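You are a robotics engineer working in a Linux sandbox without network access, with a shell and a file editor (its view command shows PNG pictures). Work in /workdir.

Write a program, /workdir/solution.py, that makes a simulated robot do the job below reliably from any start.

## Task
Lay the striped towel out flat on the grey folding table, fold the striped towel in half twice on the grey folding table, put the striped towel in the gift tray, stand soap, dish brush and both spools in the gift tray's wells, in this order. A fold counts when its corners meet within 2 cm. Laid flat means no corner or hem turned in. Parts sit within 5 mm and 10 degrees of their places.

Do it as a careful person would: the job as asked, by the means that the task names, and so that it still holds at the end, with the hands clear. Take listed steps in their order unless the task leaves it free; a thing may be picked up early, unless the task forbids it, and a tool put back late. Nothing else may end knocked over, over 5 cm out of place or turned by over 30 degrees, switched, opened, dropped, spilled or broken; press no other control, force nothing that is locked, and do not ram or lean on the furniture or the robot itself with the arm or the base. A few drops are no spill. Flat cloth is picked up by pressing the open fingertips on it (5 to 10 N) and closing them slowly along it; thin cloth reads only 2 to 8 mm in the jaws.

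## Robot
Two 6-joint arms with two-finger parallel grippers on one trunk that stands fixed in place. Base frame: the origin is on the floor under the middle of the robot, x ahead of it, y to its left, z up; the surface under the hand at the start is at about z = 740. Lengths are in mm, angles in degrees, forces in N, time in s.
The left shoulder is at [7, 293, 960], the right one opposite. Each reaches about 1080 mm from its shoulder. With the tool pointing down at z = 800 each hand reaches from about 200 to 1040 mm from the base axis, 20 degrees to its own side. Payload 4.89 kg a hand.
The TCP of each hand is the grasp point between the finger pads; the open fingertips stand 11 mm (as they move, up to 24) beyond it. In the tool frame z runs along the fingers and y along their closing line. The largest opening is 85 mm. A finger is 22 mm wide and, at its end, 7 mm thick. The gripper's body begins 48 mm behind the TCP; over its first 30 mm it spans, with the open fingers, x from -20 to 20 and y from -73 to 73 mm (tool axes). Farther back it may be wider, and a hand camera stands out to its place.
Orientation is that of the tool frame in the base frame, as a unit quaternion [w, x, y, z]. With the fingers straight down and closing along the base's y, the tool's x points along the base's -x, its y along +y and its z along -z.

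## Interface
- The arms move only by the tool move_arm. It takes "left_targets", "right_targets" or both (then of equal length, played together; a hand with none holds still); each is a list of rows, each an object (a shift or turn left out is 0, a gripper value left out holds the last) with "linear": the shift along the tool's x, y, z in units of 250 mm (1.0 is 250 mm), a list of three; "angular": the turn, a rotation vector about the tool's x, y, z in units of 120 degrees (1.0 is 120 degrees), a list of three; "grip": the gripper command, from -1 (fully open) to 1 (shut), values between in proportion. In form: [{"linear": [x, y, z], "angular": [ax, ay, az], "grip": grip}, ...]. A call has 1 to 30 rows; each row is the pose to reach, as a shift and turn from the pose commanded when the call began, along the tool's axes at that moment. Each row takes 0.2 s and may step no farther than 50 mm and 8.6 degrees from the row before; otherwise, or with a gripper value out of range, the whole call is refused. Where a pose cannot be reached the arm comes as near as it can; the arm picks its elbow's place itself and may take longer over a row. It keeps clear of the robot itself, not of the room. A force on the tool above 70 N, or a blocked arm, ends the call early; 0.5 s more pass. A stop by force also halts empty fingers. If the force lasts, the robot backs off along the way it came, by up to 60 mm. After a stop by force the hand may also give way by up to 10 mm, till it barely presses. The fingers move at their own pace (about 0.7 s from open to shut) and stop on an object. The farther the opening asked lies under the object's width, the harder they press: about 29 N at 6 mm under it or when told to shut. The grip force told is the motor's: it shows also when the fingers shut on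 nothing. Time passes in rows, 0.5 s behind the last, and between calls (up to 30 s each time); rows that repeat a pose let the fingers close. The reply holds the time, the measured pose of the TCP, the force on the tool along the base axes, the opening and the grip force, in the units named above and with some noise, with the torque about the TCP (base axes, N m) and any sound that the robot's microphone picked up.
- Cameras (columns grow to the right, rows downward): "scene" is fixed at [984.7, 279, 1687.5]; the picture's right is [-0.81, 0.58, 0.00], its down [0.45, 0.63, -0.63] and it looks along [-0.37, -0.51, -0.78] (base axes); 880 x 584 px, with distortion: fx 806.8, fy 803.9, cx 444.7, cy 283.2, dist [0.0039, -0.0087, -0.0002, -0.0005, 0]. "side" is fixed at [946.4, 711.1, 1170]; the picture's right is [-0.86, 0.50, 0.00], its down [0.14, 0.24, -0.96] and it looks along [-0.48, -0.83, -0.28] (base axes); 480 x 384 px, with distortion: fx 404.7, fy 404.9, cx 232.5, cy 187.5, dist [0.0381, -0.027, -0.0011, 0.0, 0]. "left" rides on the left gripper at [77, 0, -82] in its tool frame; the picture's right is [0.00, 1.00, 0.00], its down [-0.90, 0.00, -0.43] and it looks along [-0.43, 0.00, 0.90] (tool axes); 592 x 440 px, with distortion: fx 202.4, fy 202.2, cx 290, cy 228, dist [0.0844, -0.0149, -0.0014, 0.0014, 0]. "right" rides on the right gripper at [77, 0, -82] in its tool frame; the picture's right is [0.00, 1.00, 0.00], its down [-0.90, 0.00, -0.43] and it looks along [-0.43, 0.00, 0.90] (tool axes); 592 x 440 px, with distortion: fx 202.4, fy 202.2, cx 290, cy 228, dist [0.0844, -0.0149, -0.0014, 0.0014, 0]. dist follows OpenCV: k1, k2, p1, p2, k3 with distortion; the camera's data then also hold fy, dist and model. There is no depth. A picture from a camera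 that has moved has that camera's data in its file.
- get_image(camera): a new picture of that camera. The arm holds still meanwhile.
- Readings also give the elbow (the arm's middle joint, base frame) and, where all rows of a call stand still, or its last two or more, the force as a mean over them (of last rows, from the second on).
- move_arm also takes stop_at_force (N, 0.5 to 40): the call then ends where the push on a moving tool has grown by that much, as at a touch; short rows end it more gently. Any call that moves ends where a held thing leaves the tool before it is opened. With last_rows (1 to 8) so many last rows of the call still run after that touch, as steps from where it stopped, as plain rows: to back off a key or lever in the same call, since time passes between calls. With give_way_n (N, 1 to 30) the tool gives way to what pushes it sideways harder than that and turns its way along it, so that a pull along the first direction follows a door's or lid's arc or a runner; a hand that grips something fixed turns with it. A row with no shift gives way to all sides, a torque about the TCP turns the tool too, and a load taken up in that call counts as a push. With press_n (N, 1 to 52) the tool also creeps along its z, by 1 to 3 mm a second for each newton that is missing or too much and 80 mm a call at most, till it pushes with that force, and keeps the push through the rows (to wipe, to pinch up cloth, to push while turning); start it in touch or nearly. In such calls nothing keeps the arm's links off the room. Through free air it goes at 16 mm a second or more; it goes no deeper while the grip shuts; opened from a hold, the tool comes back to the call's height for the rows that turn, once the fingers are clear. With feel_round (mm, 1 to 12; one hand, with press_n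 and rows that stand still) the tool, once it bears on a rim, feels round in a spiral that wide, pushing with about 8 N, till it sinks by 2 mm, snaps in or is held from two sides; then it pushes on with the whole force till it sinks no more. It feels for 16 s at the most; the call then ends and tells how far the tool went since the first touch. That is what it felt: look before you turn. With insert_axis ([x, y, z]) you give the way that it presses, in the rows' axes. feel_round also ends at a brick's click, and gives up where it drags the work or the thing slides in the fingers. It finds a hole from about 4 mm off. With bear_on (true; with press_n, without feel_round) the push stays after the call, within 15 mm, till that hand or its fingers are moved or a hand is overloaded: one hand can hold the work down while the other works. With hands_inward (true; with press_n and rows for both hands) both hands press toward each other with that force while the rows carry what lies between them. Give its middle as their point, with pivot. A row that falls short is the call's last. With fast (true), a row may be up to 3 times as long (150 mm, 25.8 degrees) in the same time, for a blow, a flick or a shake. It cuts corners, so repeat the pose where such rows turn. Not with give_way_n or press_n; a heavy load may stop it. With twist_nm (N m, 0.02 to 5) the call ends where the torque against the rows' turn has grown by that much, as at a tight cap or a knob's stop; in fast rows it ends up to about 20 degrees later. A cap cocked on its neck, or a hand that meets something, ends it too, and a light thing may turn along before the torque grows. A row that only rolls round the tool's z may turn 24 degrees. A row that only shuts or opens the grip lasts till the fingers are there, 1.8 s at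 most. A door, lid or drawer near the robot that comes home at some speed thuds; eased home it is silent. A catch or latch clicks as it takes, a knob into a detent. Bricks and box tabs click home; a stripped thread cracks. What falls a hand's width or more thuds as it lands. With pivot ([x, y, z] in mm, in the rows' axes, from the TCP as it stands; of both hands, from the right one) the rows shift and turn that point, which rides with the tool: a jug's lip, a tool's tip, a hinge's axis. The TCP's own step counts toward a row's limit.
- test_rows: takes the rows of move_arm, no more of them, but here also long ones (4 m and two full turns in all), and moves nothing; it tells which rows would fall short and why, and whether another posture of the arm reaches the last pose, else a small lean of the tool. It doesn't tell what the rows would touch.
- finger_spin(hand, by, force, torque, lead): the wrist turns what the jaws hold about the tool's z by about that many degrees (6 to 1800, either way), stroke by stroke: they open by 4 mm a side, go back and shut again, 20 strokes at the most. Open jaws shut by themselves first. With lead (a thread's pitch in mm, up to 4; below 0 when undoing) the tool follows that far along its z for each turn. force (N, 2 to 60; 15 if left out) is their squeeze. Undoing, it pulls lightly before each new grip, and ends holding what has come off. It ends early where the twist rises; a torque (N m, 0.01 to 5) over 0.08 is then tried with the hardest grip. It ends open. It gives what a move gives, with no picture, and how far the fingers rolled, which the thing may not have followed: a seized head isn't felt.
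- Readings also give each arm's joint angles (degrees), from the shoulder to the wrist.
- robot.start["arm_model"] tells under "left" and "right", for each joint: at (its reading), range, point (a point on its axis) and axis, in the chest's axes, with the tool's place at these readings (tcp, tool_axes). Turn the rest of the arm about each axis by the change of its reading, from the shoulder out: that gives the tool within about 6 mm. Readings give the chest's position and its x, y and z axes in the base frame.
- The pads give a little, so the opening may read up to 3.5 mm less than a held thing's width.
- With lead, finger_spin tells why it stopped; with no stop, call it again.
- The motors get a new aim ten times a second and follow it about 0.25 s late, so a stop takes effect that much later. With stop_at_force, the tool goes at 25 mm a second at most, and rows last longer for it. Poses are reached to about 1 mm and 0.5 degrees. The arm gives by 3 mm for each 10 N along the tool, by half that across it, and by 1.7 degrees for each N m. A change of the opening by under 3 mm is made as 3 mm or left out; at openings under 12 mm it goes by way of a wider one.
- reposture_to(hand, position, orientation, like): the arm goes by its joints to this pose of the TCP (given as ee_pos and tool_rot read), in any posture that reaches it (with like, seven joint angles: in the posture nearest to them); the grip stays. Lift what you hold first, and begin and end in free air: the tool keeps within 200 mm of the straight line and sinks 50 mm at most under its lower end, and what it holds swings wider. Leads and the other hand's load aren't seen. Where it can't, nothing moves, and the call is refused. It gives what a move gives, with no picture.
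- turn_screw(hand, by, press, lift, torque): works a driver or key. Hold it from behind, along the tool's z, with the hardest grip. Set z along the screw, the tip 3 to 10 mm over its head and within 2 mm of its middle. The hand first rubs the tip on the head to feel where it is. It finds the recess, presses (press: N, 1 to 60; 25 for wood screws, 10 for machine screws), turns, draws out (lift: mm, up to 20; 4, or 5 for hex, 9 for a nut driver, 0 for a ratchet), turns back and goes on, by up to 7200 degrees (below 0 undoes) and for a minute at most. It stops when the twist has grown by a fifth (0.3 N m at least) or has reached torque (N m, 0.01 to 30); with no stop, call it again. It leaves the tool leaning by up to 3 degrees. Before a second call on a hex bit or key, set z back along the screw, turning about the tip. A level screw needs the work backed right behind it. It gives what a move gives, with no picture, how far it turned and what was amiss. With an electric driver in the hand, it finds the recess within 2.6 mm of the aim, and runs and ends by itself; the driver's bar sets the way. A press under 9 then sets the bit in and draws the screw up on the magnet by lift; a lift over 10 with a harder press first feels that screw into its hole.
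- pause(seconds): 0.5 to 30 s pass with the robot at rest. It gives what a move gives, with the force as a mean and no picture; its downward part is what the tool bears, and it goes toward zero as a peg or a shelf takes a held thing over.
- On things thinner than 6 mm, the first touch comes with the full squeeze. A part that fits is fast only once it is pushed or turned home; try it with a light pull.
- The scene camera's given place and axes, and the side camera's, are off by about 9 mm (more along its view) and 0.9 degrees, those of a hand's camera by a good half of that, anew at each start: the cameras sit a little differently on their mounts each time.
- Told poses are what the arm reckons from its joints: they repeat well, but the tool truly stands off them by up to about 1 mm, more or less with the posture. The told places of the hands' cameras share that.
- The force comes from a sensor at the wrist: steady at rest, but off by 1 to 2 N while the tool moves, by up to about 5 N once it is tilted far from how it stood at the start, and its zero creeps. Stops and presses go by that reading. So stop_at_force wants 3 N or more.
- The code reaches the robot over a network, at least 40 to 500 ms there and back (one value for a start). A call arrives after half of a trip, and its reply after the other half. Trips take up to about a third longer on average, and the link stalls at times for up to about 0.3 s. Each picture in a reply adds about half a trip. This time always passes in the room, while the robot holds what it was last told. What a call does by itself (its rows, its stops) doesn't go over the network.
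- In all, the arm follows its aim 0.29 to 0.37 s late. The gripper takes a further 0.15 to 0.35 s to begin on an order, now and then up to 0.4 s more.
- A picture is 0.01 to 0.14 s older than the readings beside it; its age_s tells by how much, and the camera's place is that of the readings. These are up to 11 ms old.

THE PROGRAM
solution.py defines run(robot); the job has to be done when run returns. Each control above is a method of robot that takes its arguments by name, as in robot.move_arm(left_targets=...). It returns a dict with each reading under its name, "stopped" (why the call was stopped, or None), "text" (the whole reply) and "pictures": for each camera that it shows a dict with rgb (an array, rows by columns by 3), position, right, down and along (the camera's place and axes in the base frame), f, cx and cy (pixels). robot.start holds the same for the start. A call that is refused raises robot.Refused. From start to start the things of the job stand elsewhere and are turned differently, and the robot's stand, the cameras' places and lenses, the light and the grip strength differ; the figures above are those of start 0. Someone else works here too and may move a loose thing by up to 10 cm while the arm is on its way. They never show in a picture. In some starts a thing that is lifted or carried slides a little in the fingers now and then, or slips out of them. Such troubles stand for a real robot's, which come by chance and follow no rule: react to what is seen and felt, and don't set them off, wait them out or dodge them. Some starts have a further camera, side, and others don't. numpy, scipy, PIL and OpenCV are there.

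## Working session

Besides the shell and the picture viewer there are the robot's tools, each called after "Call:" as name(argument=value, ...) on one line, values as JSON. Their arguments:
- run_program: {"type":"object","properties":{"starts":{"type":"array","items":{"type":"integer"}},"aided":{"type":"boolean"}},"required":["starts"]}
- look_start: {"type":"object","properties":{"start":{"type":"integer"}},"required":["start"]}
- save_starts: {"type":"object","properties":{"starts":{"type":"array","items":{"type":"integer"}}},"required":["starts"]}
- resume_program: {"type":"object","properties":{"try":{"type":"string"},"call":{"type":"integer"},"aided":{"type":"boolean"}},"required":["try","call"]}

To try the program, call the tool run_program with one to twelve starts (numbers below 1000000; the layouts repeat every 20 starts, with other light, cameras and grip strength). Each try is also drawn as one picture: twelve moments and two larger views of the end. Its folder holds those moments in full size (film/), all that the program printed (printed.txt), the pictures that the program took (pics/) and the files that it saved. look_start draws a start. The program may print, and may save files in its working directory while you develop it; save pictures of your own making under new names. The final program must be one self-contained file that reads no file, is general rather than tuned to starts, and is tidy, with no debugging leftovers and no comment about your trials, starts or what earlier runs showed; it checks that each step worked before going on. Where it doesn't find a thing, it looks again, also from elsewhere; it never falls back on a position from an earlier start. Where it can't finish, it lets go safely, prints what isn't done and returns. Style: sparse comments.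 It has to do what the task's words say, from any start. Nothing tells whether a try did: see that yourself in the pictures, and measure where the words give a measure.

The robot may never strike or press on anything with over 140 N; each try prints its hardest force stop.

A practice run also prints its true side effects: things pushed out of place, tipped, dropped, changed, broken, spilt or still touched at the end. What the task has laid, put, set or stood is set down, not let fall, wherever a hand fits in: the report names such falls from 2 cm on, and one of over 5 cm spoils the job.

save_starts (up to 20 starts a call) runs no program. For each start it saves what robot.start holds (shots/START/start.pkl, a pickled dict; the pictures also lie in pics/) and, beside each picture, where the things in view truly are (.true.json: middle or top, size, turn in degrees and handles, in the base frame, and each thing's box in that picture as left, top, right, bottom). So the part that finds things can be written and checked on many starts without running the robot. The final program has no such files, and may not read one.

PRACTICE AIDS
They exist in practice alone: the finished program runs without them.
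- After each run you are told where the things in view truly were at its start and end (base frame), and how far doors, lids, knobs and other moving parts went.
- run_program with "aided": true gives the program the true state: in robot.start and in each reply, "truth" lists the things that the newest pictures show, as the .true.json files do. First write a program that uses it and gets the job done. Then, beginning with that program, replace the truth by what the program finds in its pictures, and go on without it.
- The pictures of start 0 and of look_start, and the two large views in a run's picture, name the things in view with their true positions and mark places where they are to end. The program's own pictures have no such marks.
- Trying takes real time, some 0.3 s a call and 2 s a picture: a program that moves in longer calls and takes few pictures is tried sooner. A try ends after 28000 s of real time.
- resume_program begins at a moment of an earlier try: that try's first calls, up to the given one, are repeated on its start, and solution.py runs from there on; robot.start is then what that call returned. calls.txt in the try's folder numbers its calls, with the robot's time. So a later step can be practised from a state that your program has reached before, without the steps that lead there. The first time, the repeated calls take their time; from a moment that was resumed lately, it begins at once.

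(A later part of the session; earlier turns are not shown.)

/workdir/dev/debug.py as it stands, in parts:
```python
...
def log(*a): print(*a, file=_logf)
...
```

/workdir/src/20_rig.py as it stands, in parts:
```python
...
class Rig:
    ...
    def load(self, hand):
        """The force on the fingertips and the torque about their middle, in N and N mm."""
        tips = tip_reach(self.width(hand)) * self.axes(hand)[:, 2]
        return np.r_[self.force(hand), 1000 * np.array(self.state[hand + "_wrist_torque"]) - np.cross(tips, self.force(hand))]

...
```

```bash
cd /workdir; cat src/50_towel.py; cat src/70_wells.py
```

```text
LONG, WIDE = 392.0, 263.0
BANDS = [(0, 9)] + [(a + 63.4 * k, b + 63.4 * k) for k in range(4) for a, b in ((23, 32), (40.5, 44.5))] + [(254.5, 263)]


def stripes(v, hem):
    """How blue the towel is at v mm from a hem; hem 0 has the wide stripe next to it."""
    v = WIDE - v if hem else v
    return sum(np.clip(0.5 + np.minimum(v - a, b - v) / 3, 0, 1) for a, b in BANDS)


def disc(radius):
    return cv2.getStructuringElement(cv2.MORPH_ELLIPSE, (2 * int(radius) + 1,) * 2)


def line_up(xy, angles):
    """The bearing along which the points form the sharpest lines."""
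    def sharpness(angle):
        counts = np.bincount(np.int32(xy @ heading(angle - 90) + 2000), minlength=1)
        return (ndimage.gaussian_filter1d(np.float32(counts), 1.5) ** 2).sum()

    return max(max(angles, key=sharpness) + np.arange(-2, 2, 0.25), key=sharpness)


class Corner:
    """A corner of the towel: `along` runs down its hem, `inward` across the stripes; `hem` tells the two hems apart."""

    def __init__(self, xy, along, inward, hem=None, score=0.0):
        self.xy, self.along, self.inward, self.hem, self.score = xy, along, inward, hem, score
        self.whole, self.overhang = False, vec(0, 0)

    def at(self, u, v):
        return self.xy + np.multiply.outer(u, self.along) + np.multiply.outer(v, self.inward)

    def shifted(self, by):
        return Corner(self.xy + by, self.along, self.inward, self.hem, self.score)


class Cloth:
    """The towel as the views show it from above."""

    def __init__(self, views, centre, half, keep_out=None, step=1.5, level=TABLE + 2):
        self.grid = grid = Grid(centre, half, step)
        points = grid.points(level)
        colour, detail, best = np.zeros((*grid.shape, 3), np.float32), np.zeros(grid.shape), np.zeros(grid.shape)
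        for view in views:
            values, seen = view.sample(view.log, points)
            seen = cv2.erode(np.uint8(seen), disc(7 / step)) > 0
            if seen.any():
                cool = values[seen][:, 2] - values[seen][:, 0]
                values -= np.median(values[seen][cool > np.percentile(cool, 75) - 0.25], axis=0)
                grey = values[..., :2].mean(2)
                fine = cv2.GaussianBlur(np.abs(cv2.GaussianBlur(grey, (0, 0), 0.9 / step) - cv2.GaussianBlur(grey, (0, 0), 2.2 / step)), (0, 0), 2 / step)
                nearness = seen / np.linalg.norm(points - view.pose()[0], axis=2)
                better = nearness > best
                colour[better], best[better] = values[better], nearness[better]
                detail[better] = fine[better] / (np.percentile(fine[seen], 25) + 1e-3)
        self.seen, self.colour = best > 0, colour
        usable = self.seen if keep_out is None else self.seen & ~keep_out(points)
        tint = cv2.GaussianBlur(colour[..., 2] - colour[..., 0], (0, 0), 0.8 / step)
        ground = cv2.blur(cv2.morphologyEx(np.maximum(tint, -0.1), cv2.MORPH_OPEN, disc(12 / step)), (9, 9))
        blue = (tint - np.minimum(ground, 0.2)) * (colour[..., 2] > -1.3)
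        full = np.clip(0.8 * cv2.dilate(blue, disc(15 / step)), 0.3, 0.9)
        blue = np.clip((blue - 0.06) / (full - 0.06), 0, 1) * usable
        lines = cv2.morphologyEx(np.uint8(blue > 0.55), cv2.MORPH_OPEN, np.ones((2, 2)))
        lines &= np.uint8(ndimage.binary_dilation(cv2.erode(lines, disc(14 / step)), iterations=int(30 / step)) == 0)
        labels, count = ndimage.label(cv2.dilate(lines, disc(30 / step)))
        near = labels == 1 + np.argmax(ndimage.sum(lines, labels, range(1, count + 1))) if count else labels > 0
        self.blue, self.lines = blue * near, lines * near
        wood = cv2.morphologyEx(np.uint8(tint < -0.4), cv2.MORPH_OPEN, disc(8 / step))
        outline = (detail > 3.5) & (cv2.dilate(np.uint8(near), disc(22 / step)) > cv2.dilate(wood, disc(12 / step))) & usable
        body = ndimage.binary_fill_holes(cv2.morphologyEx(np.uint8(outline), cv2.MORPH_CLOSE, disc(6 / step)))
        body = cv2.dilate(cv2.erode(np.uint8(body), disc(12 / step)), disc(6 / step))
        labels, _ = ndimage.label(body | cv2.morphologyEx(self.lines, cv2.MORPH_CLOSE, disc(9 / step)))
        self.mask = ndimage.binary_fill_holes(np.isin(labels, labels[self.lines > 0]))
        self.points = grid.xy(np.argwhere(self.mask))
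        self.area = cv2.morphologyEx(np.uint8(self.mask), cv2.MORPH_CLOSE, disc(29 / step), borderValue=0).sum() * step ** 2
        rim = cv2.dilate(np.uint8(self.mask), disc(6 / step)) > 0
        self.whole = self.area > 4000 and self.seen[rim].all() and not (rim[[0, -1]].any() or rim[:, [0, -1]].any())

    def value(self, image, xy):
        return ndimage.map_coordinates(np.float32(image), np.moveaxis(self.grid.cell(xy), -1, 0), order=1)

    def corners(self):
        """Corners that lie open, best first, found by the pattern of stripe ends."""
        def pattern(u, v, hem):
            return np.clip(0.5 + u / 3, 0, 1) * stripes(v, hem)

        def likeness(x, hem, flip):
            corner = Corner(x[:2], x[4] * heading(x[2]), x[5] * flip * heading(x[2] + 90 + x[3]), hem)
            return corner, self.value(smooth, corner.at(u, v)).ravel()

        if not self.lines.any():
            return []
        rows, columns = (slice(max(i.min() - 12, 0), i.max() + 12, 2) for i in np.nonzero(self.lines))
        smooth = cv2.GaussianBlur(np.float32(self.blue), (0, 0), 1 / self.grid.step)
        coarse = cv2.GaussianBlur(smooth, (0, 0), 1.5 / self.grid.step)[rows, columns]
        cells = np.moveaxis(np.indices((49, 49)) - 24, 0, -1) * 2 * self.grid.step
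        seeds = []
        for flip, angle in product((1, -1), range(0, 360, 10)):
            u, v = cells @ heading(angle), cells @ heading(angle + 90) * flip
            inside = np.float32((u > -14) & (u < 34) & (v > -14) & (v < 54))
            total, square = (cv2.filter2D(m, -1, inside, borderType=cv2.BORDER_CONSTANT) for m in (coarse, coarse ** 2))
            spread = np.sqrt(np.maximum(square - total ** 2 / inside.sum(), 0) + 3)
            for hem in (0, 1):
                kernel = pattern(u, v, hem) * inside
                kernel = np.float32(unit(kernel - kernel.sum() / inside.sum() * inside))
                score = cv2.filter2D(coarse, -1, kernel, borderType=cv2.BORDER_CONSTANT) / spread
                for i, j in np.argwhere((score == cv2.dilate(score, np.ones((9, 9)))) & (score > 0.5)):
                    seeds.append((score[i, j], self.grid.xy((rows.start + 2 * i, columns.start + 2 * j)), angle, hem, flip))
        u, v = np.meshgrid(np.arange(-14, 34, 2.0), np.arange(-14, 54, 1.5))
        found, tried = [], []
        for _, xy, angle, hem, flip in sorted(seeds, key=lambda s: -s[0]):
            if len(tried) < 40 and not any(length(xy - t[0]) < 14 and abs(wrap(angle - t[1])) < 25 and t[2:] == (hem, flip) for t in tried):
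                tried.append((xy, angle, hem, flip))
                wanted = pattern(u, v, hem).ravel()
                x = least_squares(lambda x: np.r_[likeness(np.r_[x[:4], 1, x[4]], hem, flip)[1] - wanted, x[3] / 15, (x[4] - 1) * 12],
                                  vec(*xy, angle, 0, 1), x_scale=(1, 1, 2, 2, 0.02), diff_step=None, max_nfev=12).x
                corner, seen = likeness(np.r_[x[:4], 1, x[4]], hem, flip)
                beyond = self.value(self.mask, corner.at(u, v)[(u < -7) | (v < -7)]).mean()
                corner.score = unit(seen - seen.mean()) @ unit(wanted - wanted.mean()) - abs(x[3]) / 300 - 0.08 * beyond
                corner.whole = corner.score > 0.88 and self.value(self.blue, corner.at(*np.mgrid[2:9, 2:7])).mean() > 0.7
                corner.inward = unit(corner.inward)
                found.append(corner)
        found.sort(key=lambda c: -c.score)
        return [c for i, c in enumerate(found) if all(length(c.xy - d.xy) > 25 for d in found[:i])]

    def top_corner(self, guess, reach=30):
        """The corner of the uppermost layer near a guess, told by its stripes alone, as lower layers may stand out."""
        def likeness(corner, u, v):
            weight = np.exp(-v / 70) * self.value(self.seen, corner.at(u, v))
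            pair = [self.value(self.blue, corner.at(u, v)), np.clip(0.5 + u / 3, 0, 1) * stripes(v, corner.hem)]
            a, b = (unit((weight * (p - (weight * p).sum() / (weight.sum() + 1))).ravel()) for p in pair)
            return a @ b

        xy, shifts = self.grid.xy(np.argwhere(self.lines)), np.arange(-reach, reach + 0.1, 0.5)
        angle = line_up(xy[np.linalg.norm(xy - guess.at(45, 58), axis=1) < 55], bearing(guess.along) + np.arange(-14, 15, 2))
        best = Corner(guess.xy, heading(angle), heading(angle + 90) * np.sign(heading(angle + 90) @ guess.inward))
        inner, end = np.mgrid[18:45:4, 11:112], np.mgrid[-12:26, 11:56:1.5]
        for _ in range(2):
            best = max((Corner(best.at(0, k), best.along, best.inward, hem) for k in shifts for hem in (0, 1) if guess.hem in (hem, None)),
                       key=lambda c: likeness(c, *inner))
            best = max((best.shifted(k * best.along) for k in shifts), key=lambda c: likeness(c, *end))
            shifts = shifts[np.abs(shifts) < 6]
        best = max((best.shifted(k * best.inward) for k in shifts / 2), key=lambda c: likeness(c, *np.mgrid[4:26, 11:56:0.5]))
        best.score = likeness(best, *end)
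        uv = (xy - best.xy) @ np.c_[best.along, best.inward]
        uv = uv[np.all(np.abs(uv) < (32, 48), axis=1)]
        best.overhang = -np.percentile(uv, 1, axis=0) if len(uv) else vec(99, 99)
        return best

    def hem_end(self, corner):
        """Follows the hem from a corner; gives the place where it ends and how long it was."""
        p, angle, trail = corner.at(12, 4.5), bearing(corner.along), []
        side = np.sign(corner.along[0] * corner.inward[1] - corner.along[1] * corner.inward[0])
        ahead, turns = np.arange(4, 17, 3)[:, None], np.arange(-24, 25, 4)
        while len(trail) < (LONG - 12) / 6:
            fits = []
            for t in turns:
                line, across = p + ahead * heading(angle + t), heading(angle + t + 90)
                middle = np.mean([self.value(self.blue, line + k * across) for k in (-2, 0, 2)])
                fits.append((middle - 0.25 * self.value(self.blue, line + 10 * side * across).mean() - abs(t) / 250, t, middle))
            _, t, middle = max(fits)
            if middle < 0.35:
                break
            p, angle = p + 6 * heading(angle + t), angle + 0.6 * t
            trail.append(p)
        if len(trail) < 10:
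            return None, 0
        along = unit(trail[-10] - trail[-2])
        inward = side * vec(along[1], -along[0])
        return Corner(trail[-1] - 4.5 * inward - 6 * along, along, inward, corner.hem), 18 + 6 * len(trail)

    def tips(self):
        """The points of the outline that stick out, the sharpest first."""
        mask = np.float32(self.mask)
        around = disc(45 / self.grid.step).astype(np.float32)
        crowd = cv2.filter2D(mask, -1, around / around.sum(), borderType=cv2.BORDER_CONSTANT)
        edge = np.argwhere(self.mask & (cv2.erode(np.uint8(self.mask), disc(1)) == 0))
        xy, blue = self.grid.xy(edge), cv2.dilate(self.lines, disc(5 / self.grid.step))
        far = np.linalg.norm(xy - self.points.mean(0), axis=1)
        tips = []
        for i in np.argsort(crowd[tuple(edge.T)] - 0.25 * far / far.max() - 0.05 * blue[tuple(edge.T)]):
            if len(tips) < 6 and all(length(xy[i] - t) > 70 for t in tips):
                tips.append(xy[i])
        return tips

    def spot(self, tip, opening, way=None):
        """The place and closing line nearest the tip at which both fingertips come down on cloth."""
        near = self.points[np.linalg.norm(self.points - tip, axis=1) < 75][::3]
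        best = (np.inf, None, None)
        for angle in range(0, 180, 15) if len(near) else ():
            d, across = heading(angle), heading(angle + 90)
            pads = [np.mean([self.value(self.mask, near + s * (opening / 2 + 8) * d + k * across) for k in (-9, -4, 0, 4, 9)], axis=0) for s in (-1, 1)]
            cost = np.linalg.norm(near - tip, axis=1) + 60 * (1 - np.minimum(*pads)) + 1000 * (np.minimum(*pads) < 0.55)
            cost += 0 if way is None else 30 * (1 - abs(d @ way))
            if cost.min() < min(best[0], 1000):
                best = cost.min(), near[cost.argmin()], d if way is None or d @ way > 0 else -d
        return best[1:]

    def sheet(self):
        """Where the four corners belong, a hem's pair first, if the towel lies nearly open with its stripes along y."""
        if self.area < 0.86 * LONG * WIDE:
            return None
        pack = Pack(self)
        u = (pack.low[0] + pack.high[0]) / 2
        near, far = np.median([pack.extent(1, u + k) for k in (-120, -60, 0, 60, 120)], axis=0)
        if abs(pack.high[0] - pack.low[0] - LONG) < 40 and abs(far - near - WIDE) < 25 and abs(pack.along[0]) < 0.35:
            return pack.at(u + LONG / 2 * vec(-1, 1, 1, -1), (near + far) / 2 + WIDE / 2 * vec(1, 1, -1, -1))


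class Pack:
    """The folded towel, measured along its stripes (u, which grows with y) and across them (v, which grows with x)."""

    def __init__(self, cloth):
        self.cloth, xy = cloth, cloth.grid.xy(np.argwhere(cloth.lines))
        angle = line_up(xy, range(0, 180, 2))
        self.along, self.across = heading(angle), heading(angle - 90)
        self.uv = np.c_[xy @ self.along, xy @ self.across]
        self.low, self.high = np.percentile(self.uv, (0.3, 99.7), axis=0)
        self.size, self.middle = self.high - self.low, self.at(*(self.low + self.high) / 2)

    def at(self, u, v):
        return np.multiply.outer(u, self.along) + np.multiply.outer(v, self.across)

    def extent(self, axis, at, half=12):
        """The outermost blue along an axis, in the strip at a place on the other axis."""
        strip = self.uv[np.abs(self.uv[:, 1 - axis] - at) < half, axis]
        return np.percentile(strip, (0.5, 99.5)) if len(strip) else vec(0, 0)

    def corner(self, left, far):
        along = -self.along if left else self.along
        u = (self.low, self.high)[left][0]
        return Corner(self.at(u, self.extent(1, u + 14 * along @ self.along)[far]), along, -self.across if far else self.across)


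def grip_pose(kind, foot, yaw, lean, opening=np.nan):
    """The hand's pose on a part that stands at `foot`; the wrist leans toward its camera, so the pads stay upright."""
    hand = pose(foot + (kind.grip + 8 + 0.16 * abs(lean)) * Z, yaw, lean * heading(yaw + 180), opening)
    return moved(hand, (8 - tip_reach(2 * kind.radius)) * axes_of(hand)[:, 2], opening)


class Wells:
    """Stands the parts in the tray's wells with the right hand."""

    def __init__(self, job):
        self.job, self.rig = job, job.rig
        self.tried, self.felt, self.seated = [False] * 4, [0] * 4, [None] * 4

    def survey(self, count):
        """Checks the wells and gives the loose parts; each count looks from other places."""
        rig, job, views = self.rig, self.job, []
        places = [(330, -200), (190, -20), (50, -190), (-130, -60)] if count % 2 else [(-110, -180), (30, -30), (170, -190), (310, -50)]
        for xy in sorted(places, reverse=bool(rig.at("right")[0] > job.tray.place[0] + 50)):
            options = [("right", 330 - 40 * (count % 2), -25 * (count % 3), lean) for lean in ((0, 0), (0, 12), (-15, 12), (-28, 20))]
            views.append(rig.look_at(job.tray.world(at_height(xy, TABLE)), options))
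        views = [v for v in views if v]
        job.find_tray(views)
        for i, kind in enumerate(KINDS):
            part = self.in_well(i)
            shows = self.felt[i] and Part(kind.above(Tray.PLATE - Tray.FLOOR), part.middle).fit(views, (X, Y, Z), (2, 1.5, 1)).score > 0.17
            self.seated[i] = part if shows or self.felt[i] > 1 else None
        loose = []
        for kind in dict.fromkeys(KINDS):
            missing = sum(k is kind and not p for k, p in zip(KINDS, self.seated))
            loose += find_parts(kind, missing, views, job.tray, [p for p in self.seated if p] + loose)
        return loose

    def in_well(self, index):
        return Part(KINDS[index], at_height(self.job.tray.well(index), Tray.FLOOR + KINDS[index].height / 2))

    def obstacles(self, others):
        """Spheres round the other parts, and round the tray with the towel in it."""
        xy = np.mgrid[-112:113:16, -112:113:16].reshape(2, -1).T
        top = np.where((np.abs(xy - Tray.BAY[0]) < Tray.BAY[1] - 12).all(1), TABLE + 36, Tray.RIM - 3 * (xy[:, 0] > 50))
        return np.vstack([p.spheres() for p in others] or [np.zeros((1, 4))]), np.c_[self.job.tray.world(np.c_[xy, top - 13]), np.full(len(xy), 13)]

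    def grasps(self, part):
        """Ways to take a part, the best first: the pose on it, and the yaw and lean that the hand has with the part upright."""
        kind, wide = part.kind, 2 * part.kind.radius + 16
        if part.upright:
            ways = sorted(product(range(-180, 91, 30), (0, 10, 20, 30, 40, -15, -30)), key=lambda w: abs(w[0] + 90) / 6 + abs(w[1]) + 15 * (w[1] < 0))
            return [(grip_pose(kind, part.foot, yaw, lean, wide), yaw, lean) for yaw, lean in ways]
        ways = []
        for lean, end, spin in product((40, 50, 30), (1, -1)[:1 + (kind is SPOOL)], (0, -360, 360)):
            yaw = bearing(end * part.axis) + spin
            hand = pose(part.middle + end * (kind.grip + 8 + 0.16 * lean - kind.height / 2) * part.axis, yaw, (90 - lean) * heading(yaw))
            if abs(yaw + 45) < 200:
                ways.append((moved(hand, (8 - tip_reach(2 * kind.radius)) * axes_of(hand)[:, 2], wide), yaw, lean))
        return ways

    def route(self, part, well, yaw, lean, before, parts, tray):
        """The poses from over the part's place to over the well, as low as there is room."""
        rig, kind, frame = self.rig, part.kind, self.job.tray
        ends = [end for end in (-90, -60, -120, -30, -150, 0, 90)
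                if rig.clearance({"right": grip_pose(kind, at_height(well, Tray.FLOOR), end, lean, 2 * kind.radius + 10)}, things=parts, skip=1) > 10]
        beside, corner = vec(185, frame.local(well)[1]), vec(170, -175)
        for height, vias, end in product((34, 48, 82), ([], [beside], [corner, beside], [(-170, -170), corner, beside]), ends[:2]):
            feet = [at_height(p, max(TABLE + height, part.foot[2] + 8)) for p in (part.middle, *(frame.world((*v, 0)) for v in vias), well)]
            passed = np.vstack([np.linspace(a, b, 2 + int(length(b - a) / 15)) for a, b in zip(feet, feet[1:])])
            body = Part(kind, kind.height / 2 * Z).spheres()
            if gap((body + np.pad(passed, ((0, 0), (0, 1)))[:, None]).reshape(-1, 4), np.vstack([parts, tray])) > 3:
                poses = [grip_pose(kind, foot, a, lean) for foot, a in zip(feet, np.linspace(yaw, end, len(feet)))]
                if rig.clearance(*before, *({"right": p} for p in poses), things=parts, skip=1, enough=6) > 6:
                    return poses

    def plan(self, part, well, others):
        """The poses over the part and on it, the way to the well and the hand's lean."""
        parts, tray = self.obstacles(others)
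        things = np.vstack([parts, tray]) if self.job.tray.distance(part.middle) else parts
        for need in (12, 5):
            for grasp, yaw, lean in self.grasps(part):
                above = moved(grasp, -75 * axes_of(grasp)[:, 2], grasp[6])
                if self.rig.clearance({"right": grasp}, {"right": above}, things=things, skip=1, enough=need) > need:
                    rise = [] if part.upright else [moved(grasp, 45 * Z)]
                    poses = self.route(part, well, yaw, lean, [{"right": p} for p in (grasp, *rise)], parts, tray)
                    if poses:
                        return above, grasp, rise + poses, lean

    def holds(self, kind):
        return abs(self.rig.width("right") - 2 * kind.radius + 2) < 4

    def carry(self, part, index, others, unseen=False):
        """Takes a part to its well, or back if it does not go in; says whether it went down to the well's floor."""
        rig, job, kind = self.rig, self.job, part.kind
        for _ in range(3):
            plan = self.plan(part, job.tray.well(index), others)
            if not plan:
                return False
            above, grasp, route, lean = plan
            rig.travel(TABLE + 115, right=above)
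            seen = part if unseen else part.fit([rig.look("right")])
            job.note("close %s %.2f y%d l%d" % (seen.middle - part.middle, seen.score, grasp[3], lean), part=seen)
            if seen.score < 0.6 and not unseen:
                return False
            shift, part = seen.middle - part.middle, seen
            if length(shift) < 5:
                break
        above, grasp, route[0] = (moved(p, shift, p[6]) for p in (above, grasp, route[0]))
        rig.must({"right": above}, {"right": moved(above, (grasp - above)[:3] * 0.15)})
        if rig.move({"right": grasp}, pace=10, stop_at_force=6):
            rig.move({"right": above})
            return False
        rig.grip(right=2 * kind.radius - 12)
        job.note("gripped %.1f" % rig.width("right"), part=part)
        try:
            return self.holds(kind) and not rig.move({"right": route[0]}, pace=12) and self.deliver(kind, index, route, lean)
        finally:
            self.release(kind)

    def deliver(self, kind, index, route, lean):
        rig, job = self.rig, self.job
        if rig.move(*({"right": p} for p in route[1:]), pace=20, hold=1) or not self.holds(kind):
            return False
        tray, fit = job.tray.refine([rig.look("right")], reaches=(6, 4, 2.5, 2))
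        job.note("hover %s %.2f" % (tray.place - job.tray.place, fit), kind=kind, foot=rig.at("right") - grip_pose(kind, 0 * Z, route[-1][3], lean)[:3])
        if fit > 0.35 and length(tray.place - job.tray.place) < 8:
            job.tray = tray
        seat = grip_pose(kind, at_height(job.tray.well(index), Tray.FLOOR), route[-1][3], lean)
        self.tried[index] = True
        rig.must({"right": moved(seat, (route[-1][2] - seat[2]) * Z)}, hold=1)
        rig.move({"right": moved(seat, -3 * Z)}, pace=3, stop_at_force=4)
        job.note("down %s" % (rig.at("right") - seat[:3]))
        if rig.at("right")[2] > seat[2] + 4:
            rig.move({"right": moved(rig.aim["right"])}, hold=2, press_n=8, feel_round=5, insert_axis=(-rig.axes("right")[2]).tolist())
            job.note("felt %s %s" % (rig.at("right") - seat[:3], rig.state["text"].split("chest axes")[1][60:400]))
        if rig.at("right")[2] > seat[2] + 4 and self.holds(kind):
            rig.move(*({"right": p} for p in route[::-1] if np.allclose(length(p[4:6]), abs(lean))), pace=15)
            return False
        return self.holds(kind)

    def release(self, kind):
        """Lowers a part that is still held until it stands, then opens and lifts the hand."""
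        rig = self.rig
        if self.holds(kind) and rig.force("right")[2] < 2:
            rig.move({"right": moved(rig.aim["right"], (TABLE + 28 - rig.aim["right"][2]) * Z)}, pace=4, stop_at_force=4)
        rig.grip(right=2 * kind.radius + 10)
        rig.move({"right": moved(rig.aim["right"], 25 * Z)}, {"right": moved(rig.aim["right"], 80 * Z)}, pace=15)

    def fill(self, attempt):
        stalls = attempt
        for count in range(attempt, attempt + 16):
            loose = self.survey(count)
            self.job.note("survey %s %s" % ([bool(p) for p in self.seated], [(p.kind.name, p.middle.round().tolist(), round(float(p.score), 2)) for p in loose]))
            if all(self.seated):
                return
            index = next(i for i in (0, 1, 3, 2) if not self.seated[i])
            parts = sorted((p for p in loose if p.kind is KINDS[index]), key=lambda p: -p.middle[0])
            # A part that shows nowhere else may be stuck in its well.
            unseen = not parts and self.tried[index] and stalls % 2 == 1
            part = self.in_well(index) if unseen else parts[stalls % len(parts)] if parts else None
            done = bool(part) and self.carry(part, index, [p for p in self.seated + loose if p and p is not part], unseen)
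            self.felt[index] += done and (unseen or not self.felt[index])
            stalls = 0 if done else stalls + 1
        raise Trouble("not all parts could be stood in their wells")
```

```bash
cd /workdir; cat dev/f3.py; python3 dev/f3.py 072 | cut -c1-200 | tail -40; cat dev/x2.py | cut -c1-220; ls runs | cut -d_ -f1 | sort | uniq -c | tr '\n' ' '
```

```text
import re,sys,glob,numpy as np
for d in sorted(glob.glob('/workdir/runs/%s_*'%sys.argv[1])):
    L=open(d+'/log.txt').read().split('\n'); o=None; out=[]
    for i,l in enumerate(L):
        m=re.match(r'TOWEL (\d+)s (.*?) (\[\[\d+, -?\d+, \d+\].*?\]\]) open',l)
        if not m: continue
        t,tag,C=int(m[1]),m[2],np.array(eval(m[3]))
        if tag.startswith('fold1'):
            k=np.argsort(C[:,0]); n,f=[sorted(p,key=lambda i:-C[i,2]) for p in (k[:2],k[2:])]; o=n+f[::-1]; last=None
        if o and (tag.startswith(('turned','loose','bay d','stow down'))):
            D=(C[o]-np.r_[C[o[0],:2],740]).tolist()
            if tag.startswith('turned') or last=='turned' or not tag.startswith('loose'): print(d[-2:],t,tag[:6],str(D).replace(' ',''))
            last=tag[:6]
82 756 turned [[0,0,4],[3,-1,1],[153,-73,1],[1,-10,20]]
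82 772 loose  [[0,0,2],[3,-1,1],[153,-73,1],[-7,-8,10]]
82 799 turned [[0,0,3],[2,-1,2],[61,-32,22],[-6,-8,11]]
82 817 loose  [[0,0,3],[3,-1,2],[56,-26,32],[-5,-8,11]]
83 808 turned [[0,0,5],[7,5,1],[153,-92,10],[16,7,19]]
83 826 loose  [[0,0,4],[7,6,1],[153,-92,10],[9,9,13]]
83 870 turned [[0,0,4],[8,6,1],[34,4,21],[11,8,15]]
83 888 loose  [[0,0,4],[8,6,1],[26,5,16],[10,9,13]]
84 570 turned [[0,0,5],[-3,-6,2],[165,-96,1],[163,-93,3]]
84 591 loose  [[0,0,5],[-4,-6,2],[165,-96,1],[163,-93,3]]
84 678 turned [[0,0,7],[-3,-5,2],[163,-76,1],[12,6,18]]
84 699 loose  [[0,0,6],[-2,-5,2],[165,-73,1],[1,7,11]]
88 739 turned [[0,0,2],[3,-2,1],[162,-90,1],[6,-7,16]]
88 756 loose  [[0,0,2],[3,-2,1],[162,-90,1],[3,-6,11]]
90 511 turned [[0,0,2],[-4,-1,1],[158,-86,1],[5,-2,19]]
90 529 loose  [[0,0,2],[-4,-2,1],[159,-84,1],[-4,-1,12]]
90 560 turned [[0,0,2],[-4,-2,1],[12,1,18],[-4,-1,13]]
90 577 loose  [[0,0,2],[-4,-2,1],[13,6,11],[-3,-1,13]]
91 337 turned [[0,0,3],[4,3,1],[190,-115,2],[9,1,22]]
91 356 loose  [[0,0,3],[4,3,1],[190,-115,2],[5,4,11]]
91 482 turned [[0,0,2],[4,2,1],[13,9,17],[4,3,9]]
91 499 loose  [[0,0,2],[4,2,1],[8,10,10],[3,3,8]]
91 524 stow d [[0,0,7],[1,-3,6],[14,8,21],[0,2,14]]
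91 537 bay de [[0,0,7],[0,-3,6],[13,8,19],[0,2,15]]
91 1145 turned [[0,0,3],[12,-20,1],[50,0,12],[12,2,29]]
91 1162 loose  [[0,0,3],[12,-19,1],[29,0,25],[1,3,18]]
class Lab:
    """fold-2 experiments from a resumed state"""
    pics = False
    def __init__(s, robot, run="044"):
        s.job, s.rig = resumed(robot, run); s.t0 = time.time()
        s.rig.move({"left": moved(s.rig.aim["left"])})
        C = tw(s.rig); c = true(s.rig, "striped towel", "corners")[0][:, :2].mean(0)
        s.pack = s.job.see_pack(c, TABLE + 5); s.label()
    def label(s):
        C = tw(s.rig, "F1"); top = (0, 3) if C[[0, 3], 2].sum() > C[[1, 2], 2].sum() else (1, 2); low = (1, 2) if top == (0, 3) else (0, 3)
        near = lambda p: sorted(p, key=lambda i: C[i, 0])
        s.order = [near(top)[0], near(low)[0], near(low)[1], near(top)[1]]  # OB IB IT OT
        s.last = C[s.order]
    def show(s, tag, delta=False):
        C = tw(s.rig, tag)[s.order]
        D = C - s.last if delta else C - np.r_[C[:, :2].mean(0), C[:, 2].min()]
        d = C[:, None] - C
        say("%-9s" % tag, D.round().astype(int).tolist().__repr__().replace(" ", ""), "" if delta else "xy %.0f 3d %.0f" % (np.linalg.norm(d[..., :2], axis=2).max(), np.linalg.norm(d, axis=2).max()),
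            "top %.0f" % (true(s.rig, "striped towel", "top_z")[0] - 740), "w", *[round(s.rig.width(h), 1) for h in HANDS])
        s.last = C
        if s.pics and not delta or tag == "pinched" and s.pics: cv2.imwrite("x_%s.png" % tag, bgr(s.rig.look("left").rgb))
        return C
    def fold2(s, opening=66, force=12, to=0, stages=1, inset=22, far=170, bias=3, slant=0, lean=40, drag=55, splay=0):
        job, rig, pack = s.job, s.rig, s.pack
        places = [pack.at(u, pack.extent(1, u).mean() + bias + k * slant / 2) for u, k in ((pack.high[0] - inset, 1), (pack.high[0] - far, -1))]
        half, toward, centre = WIDE / 2 + 7, -X[:2], vec(max(job.middle[0], 600), job.middle[1])
        hold = {h: pose(at_height(p, TABLE + 40), wrap(2 * bearing(pack.along)) / 2, opening=opening) for h, p in zip(HANDS, places)}
        best = None
        for turns in product((0, -180, 180), repeat=2):
            H = {h: p + pose(0 * Z, t, (0, 0), 0) for (h, p), t in zip(hold.items(), turns)}
            path = job.lay_path(H, centre + (half / 2 - 7) * toward, toward, half - opening / 2 + 5, drag, lean)
            H, *path = [{h: p + pose(0 * Z, 0, (0, SIDE[h] * splay), 0) for h, p in leg.items()} for leg in (H, *path)]
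            path.append({h: moved(p, -45 * axes_of(p)[:, 2]) for h, p in path[-1].items()})
            room = rig.clearance(H, *path, skip=1, enough=3)
            room = min(room, 12) + 5 * (abs(wrap(H['left'][3] + 90)) < 20)
            if best is None or room > best[0] + 3: best = room, H, path
        room, hold, path = best
        say("room %.0f" % room)
        rig.travel(**{h: moved(p, 50 * Z, opening) for h, p in hold.items()})
        if stages > 1:
            job.pinch({h: (p, (0, 0)) for h, p in hold.items()}, force, True)
            rig.move({h: moved(rig.aim[h], 3 * Z, 80) for h in HANDS})
        job.pinch({h: (p, (0, 0)) for h, p in hold.items()}, force, True); s.show("pinched", True)
        rig.move(*path[:2], pace=25, hold=6); s.show("hanging")
        if lean > 45:
            rig.move(*path[2:-3], {h: p + pose(0 * Z, 0, 0.9 * (40 - lean) * toward, 0) for h, p in path[-3].items()}, {h: p + pose(0 * Z, 0, (40 - lean) * toward, 0) for h, p in path[-2].items()}, pace=22); s.show("laid
        rig.move(*(path[-2:-1] if lean > 45 else path[2:-1]), pace=22); s.show("laid")
        rig.grip(left=24, right=24); rig.move(path[-1], pace=15); job.put_down(); s.show("F2")
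    def rub(s, hand, xy, shift, force, opening=0, yaw=0, tag=""):
        rig = s.rig
        p = pose(at_height(xy, TABLE + tip_reach(opening) + 12), yaw, opening=opening)
        rig.must({hand: moved(p, 40 * Z, opening)}, {hand: p}, pace=30)
        rig.move({hand: p}, hold=int(6 + 22 / force), press_n=force)
        z = rig.at(hand)[2] - tip_reach(opening) - TABLE
        rig.move({hand: moved(rig.aim[hand], at_height(shift, 0))}, pace=4, hold=2, press_n=force)
        f = rig.force(hand)
        rig.move({hand: moved(rig.aim[hand], 40 * Z)})
        s.show("rub %s %s %.1fN z%.1f f%s" % (tag, shift, force, z, f), True)
def dart(job, ring, opening, inset=12, force=8):
    rig = job.rig
    a, b = sorted(ring, key=lambda p: p[1])[:2]; d = unit(b - a); inward = unit(ring.mean(0) - (a + b) / 2)
    p = pose(at_height((a + b) / 2 + inset * inward, TABLE + 40), wrap(2 * (bearing(d) - 90 - 90)) / 2 + 90, opening=opening)
    C = tw(rig); rig.travel(right=moved(p, 40 * Z, opening))
    job.pinch({"right": (p, (0, 0))}, force); D = tw(rig); w = rig.width("right")
    rig.move({"right": moved(rig.aim["right"], 3 * Z)}); rig.grip(right=24); rig.move({"right": moved(rig.aim["right"], 70 * Z)}); E = tw(rig)
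    i = np.argsort(C[:, 1])[:2]; i = i[np.argsort(C[i, 0])]
    say("dart w%.1f" % w, (D - C)[i].round().tolist(), "after", (E - C)[i].round().tolist(), "top", true(rig, "striped towel", "top_z")[0] - 740)
def f1show(rig, flat):
    C = tw(rig, "F1"); top = (0, 3) if flat[0, 1] > flat[1, 1] else (1, 2); low = (1, 2) if top == (0, 3) else (0, 3)
    t, l = (sorted(p, key=lambda i: flat[i, 0]) for p in (top, low))
    say("F1 du", (C[t, 1] - C[l, 1]).round(), "top longer", ((C[t, 0] - C[l, 0]) * (-1, 1)).round(), "z", (C[t, 2] - 741).round(), (C[l, 2] - 741).round(), "top", true(rig, "striped towel", "top_z")[0] - 740)
    return [t[0], l[0], l[1], t[1]]
def zig(s, w=60, force=10, margin=12, press=5, inset=22, far=170, arc=48, short=0, hover=0):
    job, rig, pack = s.job, s.rig, s.pack
    C0 = s.last.copy(); hem = min(C0[2:, :2] @ pack.across)
    places = [pack.at(pack.high[0] - k, hem - margin - w / 2) for k in (inset, far)]
    yaw = wrap(2 * bearing(pack.along)) / 2
    hold = {h: pose(at_height(p, TABLE + 40), (yaw % 180) - 180 * (h == "left"), opening=w) for h, p in zip(HANDS, places)}
    offset = (C0[2:, :2].mean(0) - places[0]) @ np.c_[pack.across, pack.along]
    free = WIDE - margin - w
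    path = job.lay_path(hold, vec(690 - free, job.middle[1]), -X[:2], free + 5, 55, 0)
    path[-1] = moved_all(path[-1], 12 * Z)
    log("room", rig.clearance(hold, *path, skip=1), hold)
    rig.travel(**{h: moved(p, 50 * Z, w) for h, p in hold.items()})
    job.pinch({h: (p, (0, 0)) for h, p in hold.items()}, force, True); s.show("pinched", True)
    rig.move(*path[:2], pace=25, hold=4); s.show("hanging")
    rig.move(*path[2:], pace=22); s.show("laid")
    rig.move(moved_all({h: rig.aim[h] for h in HANDS}, vec(45, 0, arc - 22)), pace=12); C = s.show("mid")
    if s.pics: cv2.imwrite("x_mid_r.png", bgr(rig.look("right").rgb))
    goal = C[:2, :2].mean(0) - offset - (w / 2 + short, 0)
    by = goal - rig.aim["left"][:2]
    end = {h: pose(at_height(rig.aim[h][:2] + by, TABLE + 25 + 8), rig.aim[h][3]) for h in HANDS}
    rig.move(moved_all(end, vec(-22, 0, arc - 14)), moved_all(end, vec(-6, 0, 14)), end, pace=10); s.show("down")
    if press: rig.move({h: moved(rig.aim[h]) for h in HANDS}, hold=5, press_n=press)
    rig.move(*({h: moved(rig.aim[h], vec(k / 2, 0, tip_reach(k) - tip_reach(0) + hover), k) for h in HANDS} for k in np.linspace(16, w, 5)), **({"press_n": press} if press else {})); s.show("opened")
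    rig.move({h: moved(rig.aim[h], 90 * Z) for h in HANDS}); s.show("F2")
Lab.zig = zig
def side(s, name="x_side.png"):
    c = s.last[:, :2].mean(0)
    v = s.rig.look_at(vec(c[0] - 60, c[1], 745), [("left", d, -90, (0, k)) for d in (125, 140) for k in (35, 25, 10)])
    if v: cv2.imwrite(name, bgr(v.rgb))
Lab.side = side
def grab(s, opening=65, force=10, inset=22, far=170, bias=-0.5):
    job, rig, pack = s.job, s.rig, s.pack
    places = [pack.at(u, pack.extent(1, u).mean() + bias) for u in (pack.high[0] - inset, pack.high[0] - far)]
    yaw = wrap(2 * bearing(pack.along)) / 2
    s.hold = {h: pose(at_height(p, TABLE + 40), (yaw % 180) - 180 * (h == "left"), opening=opening) for h, p in zip(HANDS, places)}
    rig.travel(**{h: moved(p, 50 * Z, opening) for h, p in s.hold.items()})
    job.pinch({h: (p, (0, 0)) for h, p in s.hold.items()}, force, True); s.show("pinched", True)
def relay(s, first, last=40, sign=-1, drag=55, side=0, hang=False, pace=22, spread=0):
    """lift and lay again; leans are toward the way of the drag"""
    job, rig = s.job, s.rig; y = job.middle[1]; half = (s.hold["left"][1] - s.hold["right"][1]) / 2 + spread
    end = 600 + sign * 62 - (30 if sign > 0 else 0)
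    def at(back, height, lean, dy=0):
        tip = vec(end - sign * back, y + dy, TABLE + height); axis = vec(sign * np.sin(np.radians(lean)), 0, np.cos(np.radians(lean)))
        return {h: pose(tip + 25 * axis + SIDE[h] * half * Y, -90 * SIDE[h], (sign * lean, 0)) for h in HANDS}
    L = 108; now = rig.aim["left"]
    up = {h: pose(at_height(rig.aim[h][:2] + (np.sign(s.last[:, 0].mean() - now[0]) * 70 if now[2] < 800 and abs(now[3+1]) > 5 else 0, 0), TABLE + L + 50), rig.aim[h][3]) for h in HANDS}
    rig.move(up, at(L + drag + 20, L + 25, first, -side), pace=25, hold=5)
    if hang: s.show("hang %d" % first)
    rig.move(at(L + drag - 55, L - 20, first, -side * 0.6), at(20, 30, last), at(0, 14, last), pace=pace); s.show("lay %d %d %d s%d" % (sign, first, last, side))
def release(s):
    rig = s.rig
    rig.grip(left=24, right=24); rig.move({h: moved(rig.aim[h], -45 * axes_of(rig.aim[h])[:, 2]) for h in HANDS}, pace=15); s.job.put_down(); s.show("F2")
Lab.grab, Lab.relay, Lab.release = grab, relay, release
SNAPS = []
def snap(s, tag, cam="scene", half=150):
    p = s.rig.robot.get_image(camera=cam)["pictures"][cam]
    c = at_height(s.focus, 770) - p["position"]; d = [c @ p[k] for k in ("right", "down", "along")]
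    u, v, r = p["cx"] + p["f"] * d[0] / d[2], p["cy"] + p["f"] * d[1] / d[2], p["f"] * half / d[2]
    k = 190 / r / 1.25
    im = cv2.warpAffine(bgr(np.asarray(p["rgb"])), np.array([[k, 0, 190 - k * u], [0, k, 150 - k * v]]), (380, 300), flags=cv2.INTER_CUBIC)
    keep(im, tag)
def keep(im, tag):
    cv2.putText(im, tag, (4, 14), 0, 0.5, (0, 0, 255), 1, cv2.LINE_AA); SNAPS.append(im)
    L = SNAPS + [0 * im] * (-len(SNAPS) % 4)
    cv2.imwrite("snaps.png", np.vstack([np.hstack(L[i:i + 4]) for i in range(0, len(L), 4)]))
def topview(s, tag, dist=280, hand="left"):
    v = s.rig.look_at(at_height(s.focus, 745), [(hand, dist, 0, (0, 0))])
    g = Grid(s.focus, vec(149.5, 189.5), 1.0); im = bgr(v.sample(v.rgb, g.points(747))[0])
    for k, p in enumerate(tw(s.rig)[s.order]): cv2.circle(im, px(g, p), 3, (0, 0, 255), 1); cv2.putText(im, str(k), tuple(np.add(px(g, p), (5, -3)).tolist()), 0, 0.35, (0, 0, 255))
    keep(im, tag); return v
Lab.snap, Lab.top = snap, topview
      1 002       3 003       3 004       2 005       1 006       1 007       1 008       1 009       1 010       1 011       1 012       1 013       1 014      12 015      12 016       8 017       8 018      12 019       1 020       1 021       1 022       1 023       1 024       1 025       1 026       1 027       1 028       1 029       1 030      10 031       1 032       1 033       1 034       1 035       1 036       1 037       1 038       1 039       1 040       1 041      12 042      12 043      12 044       1 045       1 046       1 047       1 048       1 049       1 050      12 051       1 052       1 053       1 054       1 055       1 056       1 057       1 058       1 059       1 060       1 061       1 062       1 063       1 064       1 065       1 066       1 067       1 068       1 069       1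 070       1 071      12 072 
```

```bash
cd /workdir; for r in 043 044 051; do grep -h "^TOWEL" runs/${r}_*/log.txt | sed 's/TOWEL [0-9]*s //' | awk '{print $1}' | sort | uniq -c | tr '\n' ' '; echo; done; cat > dev/f4.py <<'E'
import re,sys,glob,numpy as np
for d in sorted(sum([glob.glob('/workdir/runs/%s_*'%r) for r in sys.argv[1:]],[])):
    L=open(d+'/log.txt').read().split('\n'); o=None; prev=None
    for i,l in enumerate(L):
        m=re.match(r'TOWEL (\d+s )?(.*?) (\[\[\d+, -?\d+, \d+\].*?\]\]) open',l)
        if not m: continue
        tag,C=m[2],np.array(eval(m[3])); D=np.linalg.norm(C[:,None]-C,axis=2)
        s=np.sort(D[np.triu_indices(4,1)])
        if s[1]<35 and s[2]>225 and C[:,2].max()<765:
            k=np.argsort(C[:,0]); n,f=[sorted(p,key=lambda i:-C[i,2]) for p in (k[:2],k[2:])]; o=n+f[::-1]; F1=C[o]; done=False
        elif o and s[-1]<90 and C[:,2].min()<745 and not done:
            done=True
            print(d[-11:],tag[:8],'F1',(F1[1]-F1[0])[:2],(F1[2]-F1[3])[:2],'F2',str((C[o]-np.r_[C[o[0],:2],740]).tolist()).replace(' ',''))
E
python3 dev/f4.py 042 043 044 051 | cut -c1-200
```

```text
     10 TOWEL      54 corner      10 edges      36 flap      81 flatten      10 laid      46 pair      10 pinched     100 smooth      68 span      25 trailing 
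     45 TOWEL      10 edges      12 flap      72 flatten      15 laid       6 line      38 pair      16 pinched      37 smooth      61 span      12 stow      23 trailing 
     51 TOWEL      19 edges      29 flap     110 flatten      33 laid      59 pair      34 pinched      87 smooth      92 span      36 trailing      20 unfold 
044_start40 laid F1 [11 11] [8 0] F2 [[0,0,1],[-20,9,1],[-13,16,5],[-11,13,5]]
044_start46 laid F1 [2 0] [ 2 -3] F2 [[0,0,1],[9,-2,3],[24,-11,1],[12,-11,11]]
044_start63 laid F1 [8 1] [-2  3] F2 [[0,0,1],[-14,1,2],[1,-11,3],[-7,-4,17]]
044_start73 laid F1 [ 3 -2] [ 2 -5] F2 [[0,0,1],[14,-5,1],[13,-4,3],[-2,4,12]]
051_start61 laid F1 [3 0] [ 0 -4] F2 [[0,0,1],[34,-23,1],[35,-22,7],[3,-14,9]]
051_start61 laid F1 [ 3 -6] [ 0 -2] F2 [[0,0,1],[14,-9,1],[-2,4,5],[-11,3,12]]
051_start64 laid F1 [-7 -5] [-2 -1] F2 [[0,0,1],[21,-6,1],[0,-3,5],[-5,2,13]]
051_start65 laid F1 [-6 -2] [-5  2] F2 [[0,0,1],[38,-16,1],[14,-2,3],[3,6,7]]
051_start66 laid F1 [ 3 -1] [5 1] F2 [[0,0,1],[14,-4,1],[28,-8,1],[16,-6,8]]
051_start67 laid F1 [ 9 -6] [ 8 -2] F2 [[0,0,2],[7,-12,1],[8,-10,1],[-11,-4,20]]
051_start68 laid F1 [ 3 -3] [3 0] F2 [[0,0,1],[16,-12,1],[9,-2,4],[-1,-1,9]]
051_start69 laid F1 [ 3 -2] [ 5 -6] F2 [[0,0,1],[12,-6,1],[17,-19,2],[0,-11,7]]
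051_start69 laid F1 [0 1] [-1 -1] F2 [[0,0,1],[28,-11,4],[6,-2,7],[6,0,10]]
051_start71 laid F1 [7 6] [-7  0] F2 [[0,0,1],[-20,7,1],[-12,10,6],[-10,12,9]]
051_start74 laid F1 [-9 -5] [-6  1] F2 [[0,0,2],[-6,6,1],[35,8,1],[19,24,6]]
051_start75 laid F1 [-7 12] [ 5 -6] F2 [[0,0,2],[-2,12,1],[18,0,1],[6,8,16]]
```

```bash
cd /workdir; python3 - <<'E'
import pickle,glob
fs=sorted(glob.glob('runs/072_start91/view*.pkl'))
for f in fs:
    p,h,m,w,t,c=pickle.load(open(f,'rb'))
    if 530<c<540:
        for o in t:
            if o['name']=='striped towel': print(f,c,o)
        break
E
tail -30 runs/072_start91/printed.txt | cut -c1-250; cat dev/f1.py; cat dev/f2.py; cat dev/ed.py
```

```text
runs/072_start91/view064.pkl 533.1 {'name': 'striped towel', 'centre': [498.0, -263.0, 752.0], 'corners': [[437.0, -167.0, 755.0], [438.0, -366.0, 746.0], [553.0, -363.0, 754.0], [552.0, -172.0, 755.0]], 'top_z': 769.0, 'own_corners': [[437.0, -169.0, 747.0], [437.0, -172.0, 746.0], [450.0, -161.0, 759.0], [437.0, -167.0, 755.0]], 'lies_open': 0.23}
499 fold2  9.6  true xy 13 3d 15 top 21
537 bay d depth 7 s true xy 17 3d 21 top 29
OK 537
1162 fold2  7.2  true xy 29 3d 36 top 25
Setback: the towel's corners do not meet.
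no 1167
real 2333
import re,sys,glob,numpy as np
for d in sorted(glob.glob('/workdir/runs/%s_*'%sys.argv[1])):
    L=open(d+'/log.txt').read().split('\n'); out=[]
    for i,l in enumerate(L):
        m=re.match(r'TOWEL (\d+)s (.*?) (\[\[\d+, -?\d+, \d+\].*?\]\]) open',l)
        if not m: continue
        t,tag,C=int(m[1]),m[2],np.array(eval(m[3]))
        if tag.startswith('fold1'):
            o=np.argsort(C[:,0]); n,f=[sorted(p,key=lambda i:-C[i,2]) for p in (o[:2],o[2:])]
            sc=[x.split()[2] for x in L[i-18:i] if 'MARK' in x]
            print(d[-2:],t,re.sub(r'\.0|\s+',lambda m:'' if m[0]=='.0' else ' ',tag[6:]),'sc',*sc,'TRUE near',(C[n[1]]-C[n[0]]).tolist(),'far',(C[f[1]]-C[f[0]]).tolist())
        elif tag.startswith(('touch','pinched','again','flight','loose')): print('      ',t,re.sub(r'np.float64|array','',tag)[:60],end=';' if not tag.startswith('loose') else '\n')
        elif tag.startswith(('fold2','setback','bay')): print('\n   >',t,tag[:100])
import re,sys,glob,numpy as np
for d in sorted(glob.glob('/workdir/runs/%s_*'%sys.argv[1])):
    L=open(d+'/log.txt').read().split('\n'); prev=None; mark=None
    for i,l in enumerate(L):
        m=re.match(r'TOWEL (\d+)s (.*?) (\[\[\d+, -?\d+, \d+\].*?\]\]) open',l)
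        if 'MARK' in l: mark=l
        if not m: continue
        t,tag,C=int(m[1]),m[2],np.array(eval(m[3]))
        if tag.startswith('touch'): prev=(tag,C,L[i-1])
        if tag.startswith('pinched'):
            h=re.search(r'l p\[(.*?)\] y(-?\d+) l\[.*?\] f\[(.*?)\] w([\d.]+)',prev[2]); p=np.array(h[1].split(),float); yaw=np.radians(float(h[2])); al=np.array([np.cos(yaw),np.sin(yaw)]); inw=np.array([al[1],-al[0]])
            lean=eval(prev[0][6:].split(']')[0]+']')[0]
            near=[k for k in np.argsort(-prev[1][:,2]) if np.linalg.norm(prev[1][k,:2]-p[:2])<50]; s=np.argmin(prev[1][:,0])
            F=np.c_[al,inw]
            print(d[-2:],t,'T' if ',' in tag else 'B',prev[0][6:].replace(' ',''),tag[8:],'z%.1f f%s w%s'%(p[2]-740-24.3,h[3].split()[-1],h[4]),'| face/inset',[(round(float((p[:2]-prev[1][k,:2])@inw+0.42*lean-11.5)),round(float((p[:2]-prev[1][k,:2])@al))) for k in near],'moved(u,v)',[((C-prev[1])[k,:2]@F).round().astype(int).tolist() for k in near],'S',(C-prev[1])[s,:2].tolist())
def sub(path, old, new, count=1):
    s = open(path).read()
    assert old in s, (path, old[:60])
    open(path, "w").write(s.replace(old, new, count))
def cut(path, start, end, new):
    s = open(path).read()
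    i = s.index(start); j = s.index(end, i) if end else len(s)
    open(path, "w").write(s[:i] + new + s[j:])
R, T, J, W, D = ("/workdir/" + p for p in ("src/20_rig.py", "src/50_towel.py", "src/60_job.py", "src/70_wells.py", "dev/debug.py"))
```

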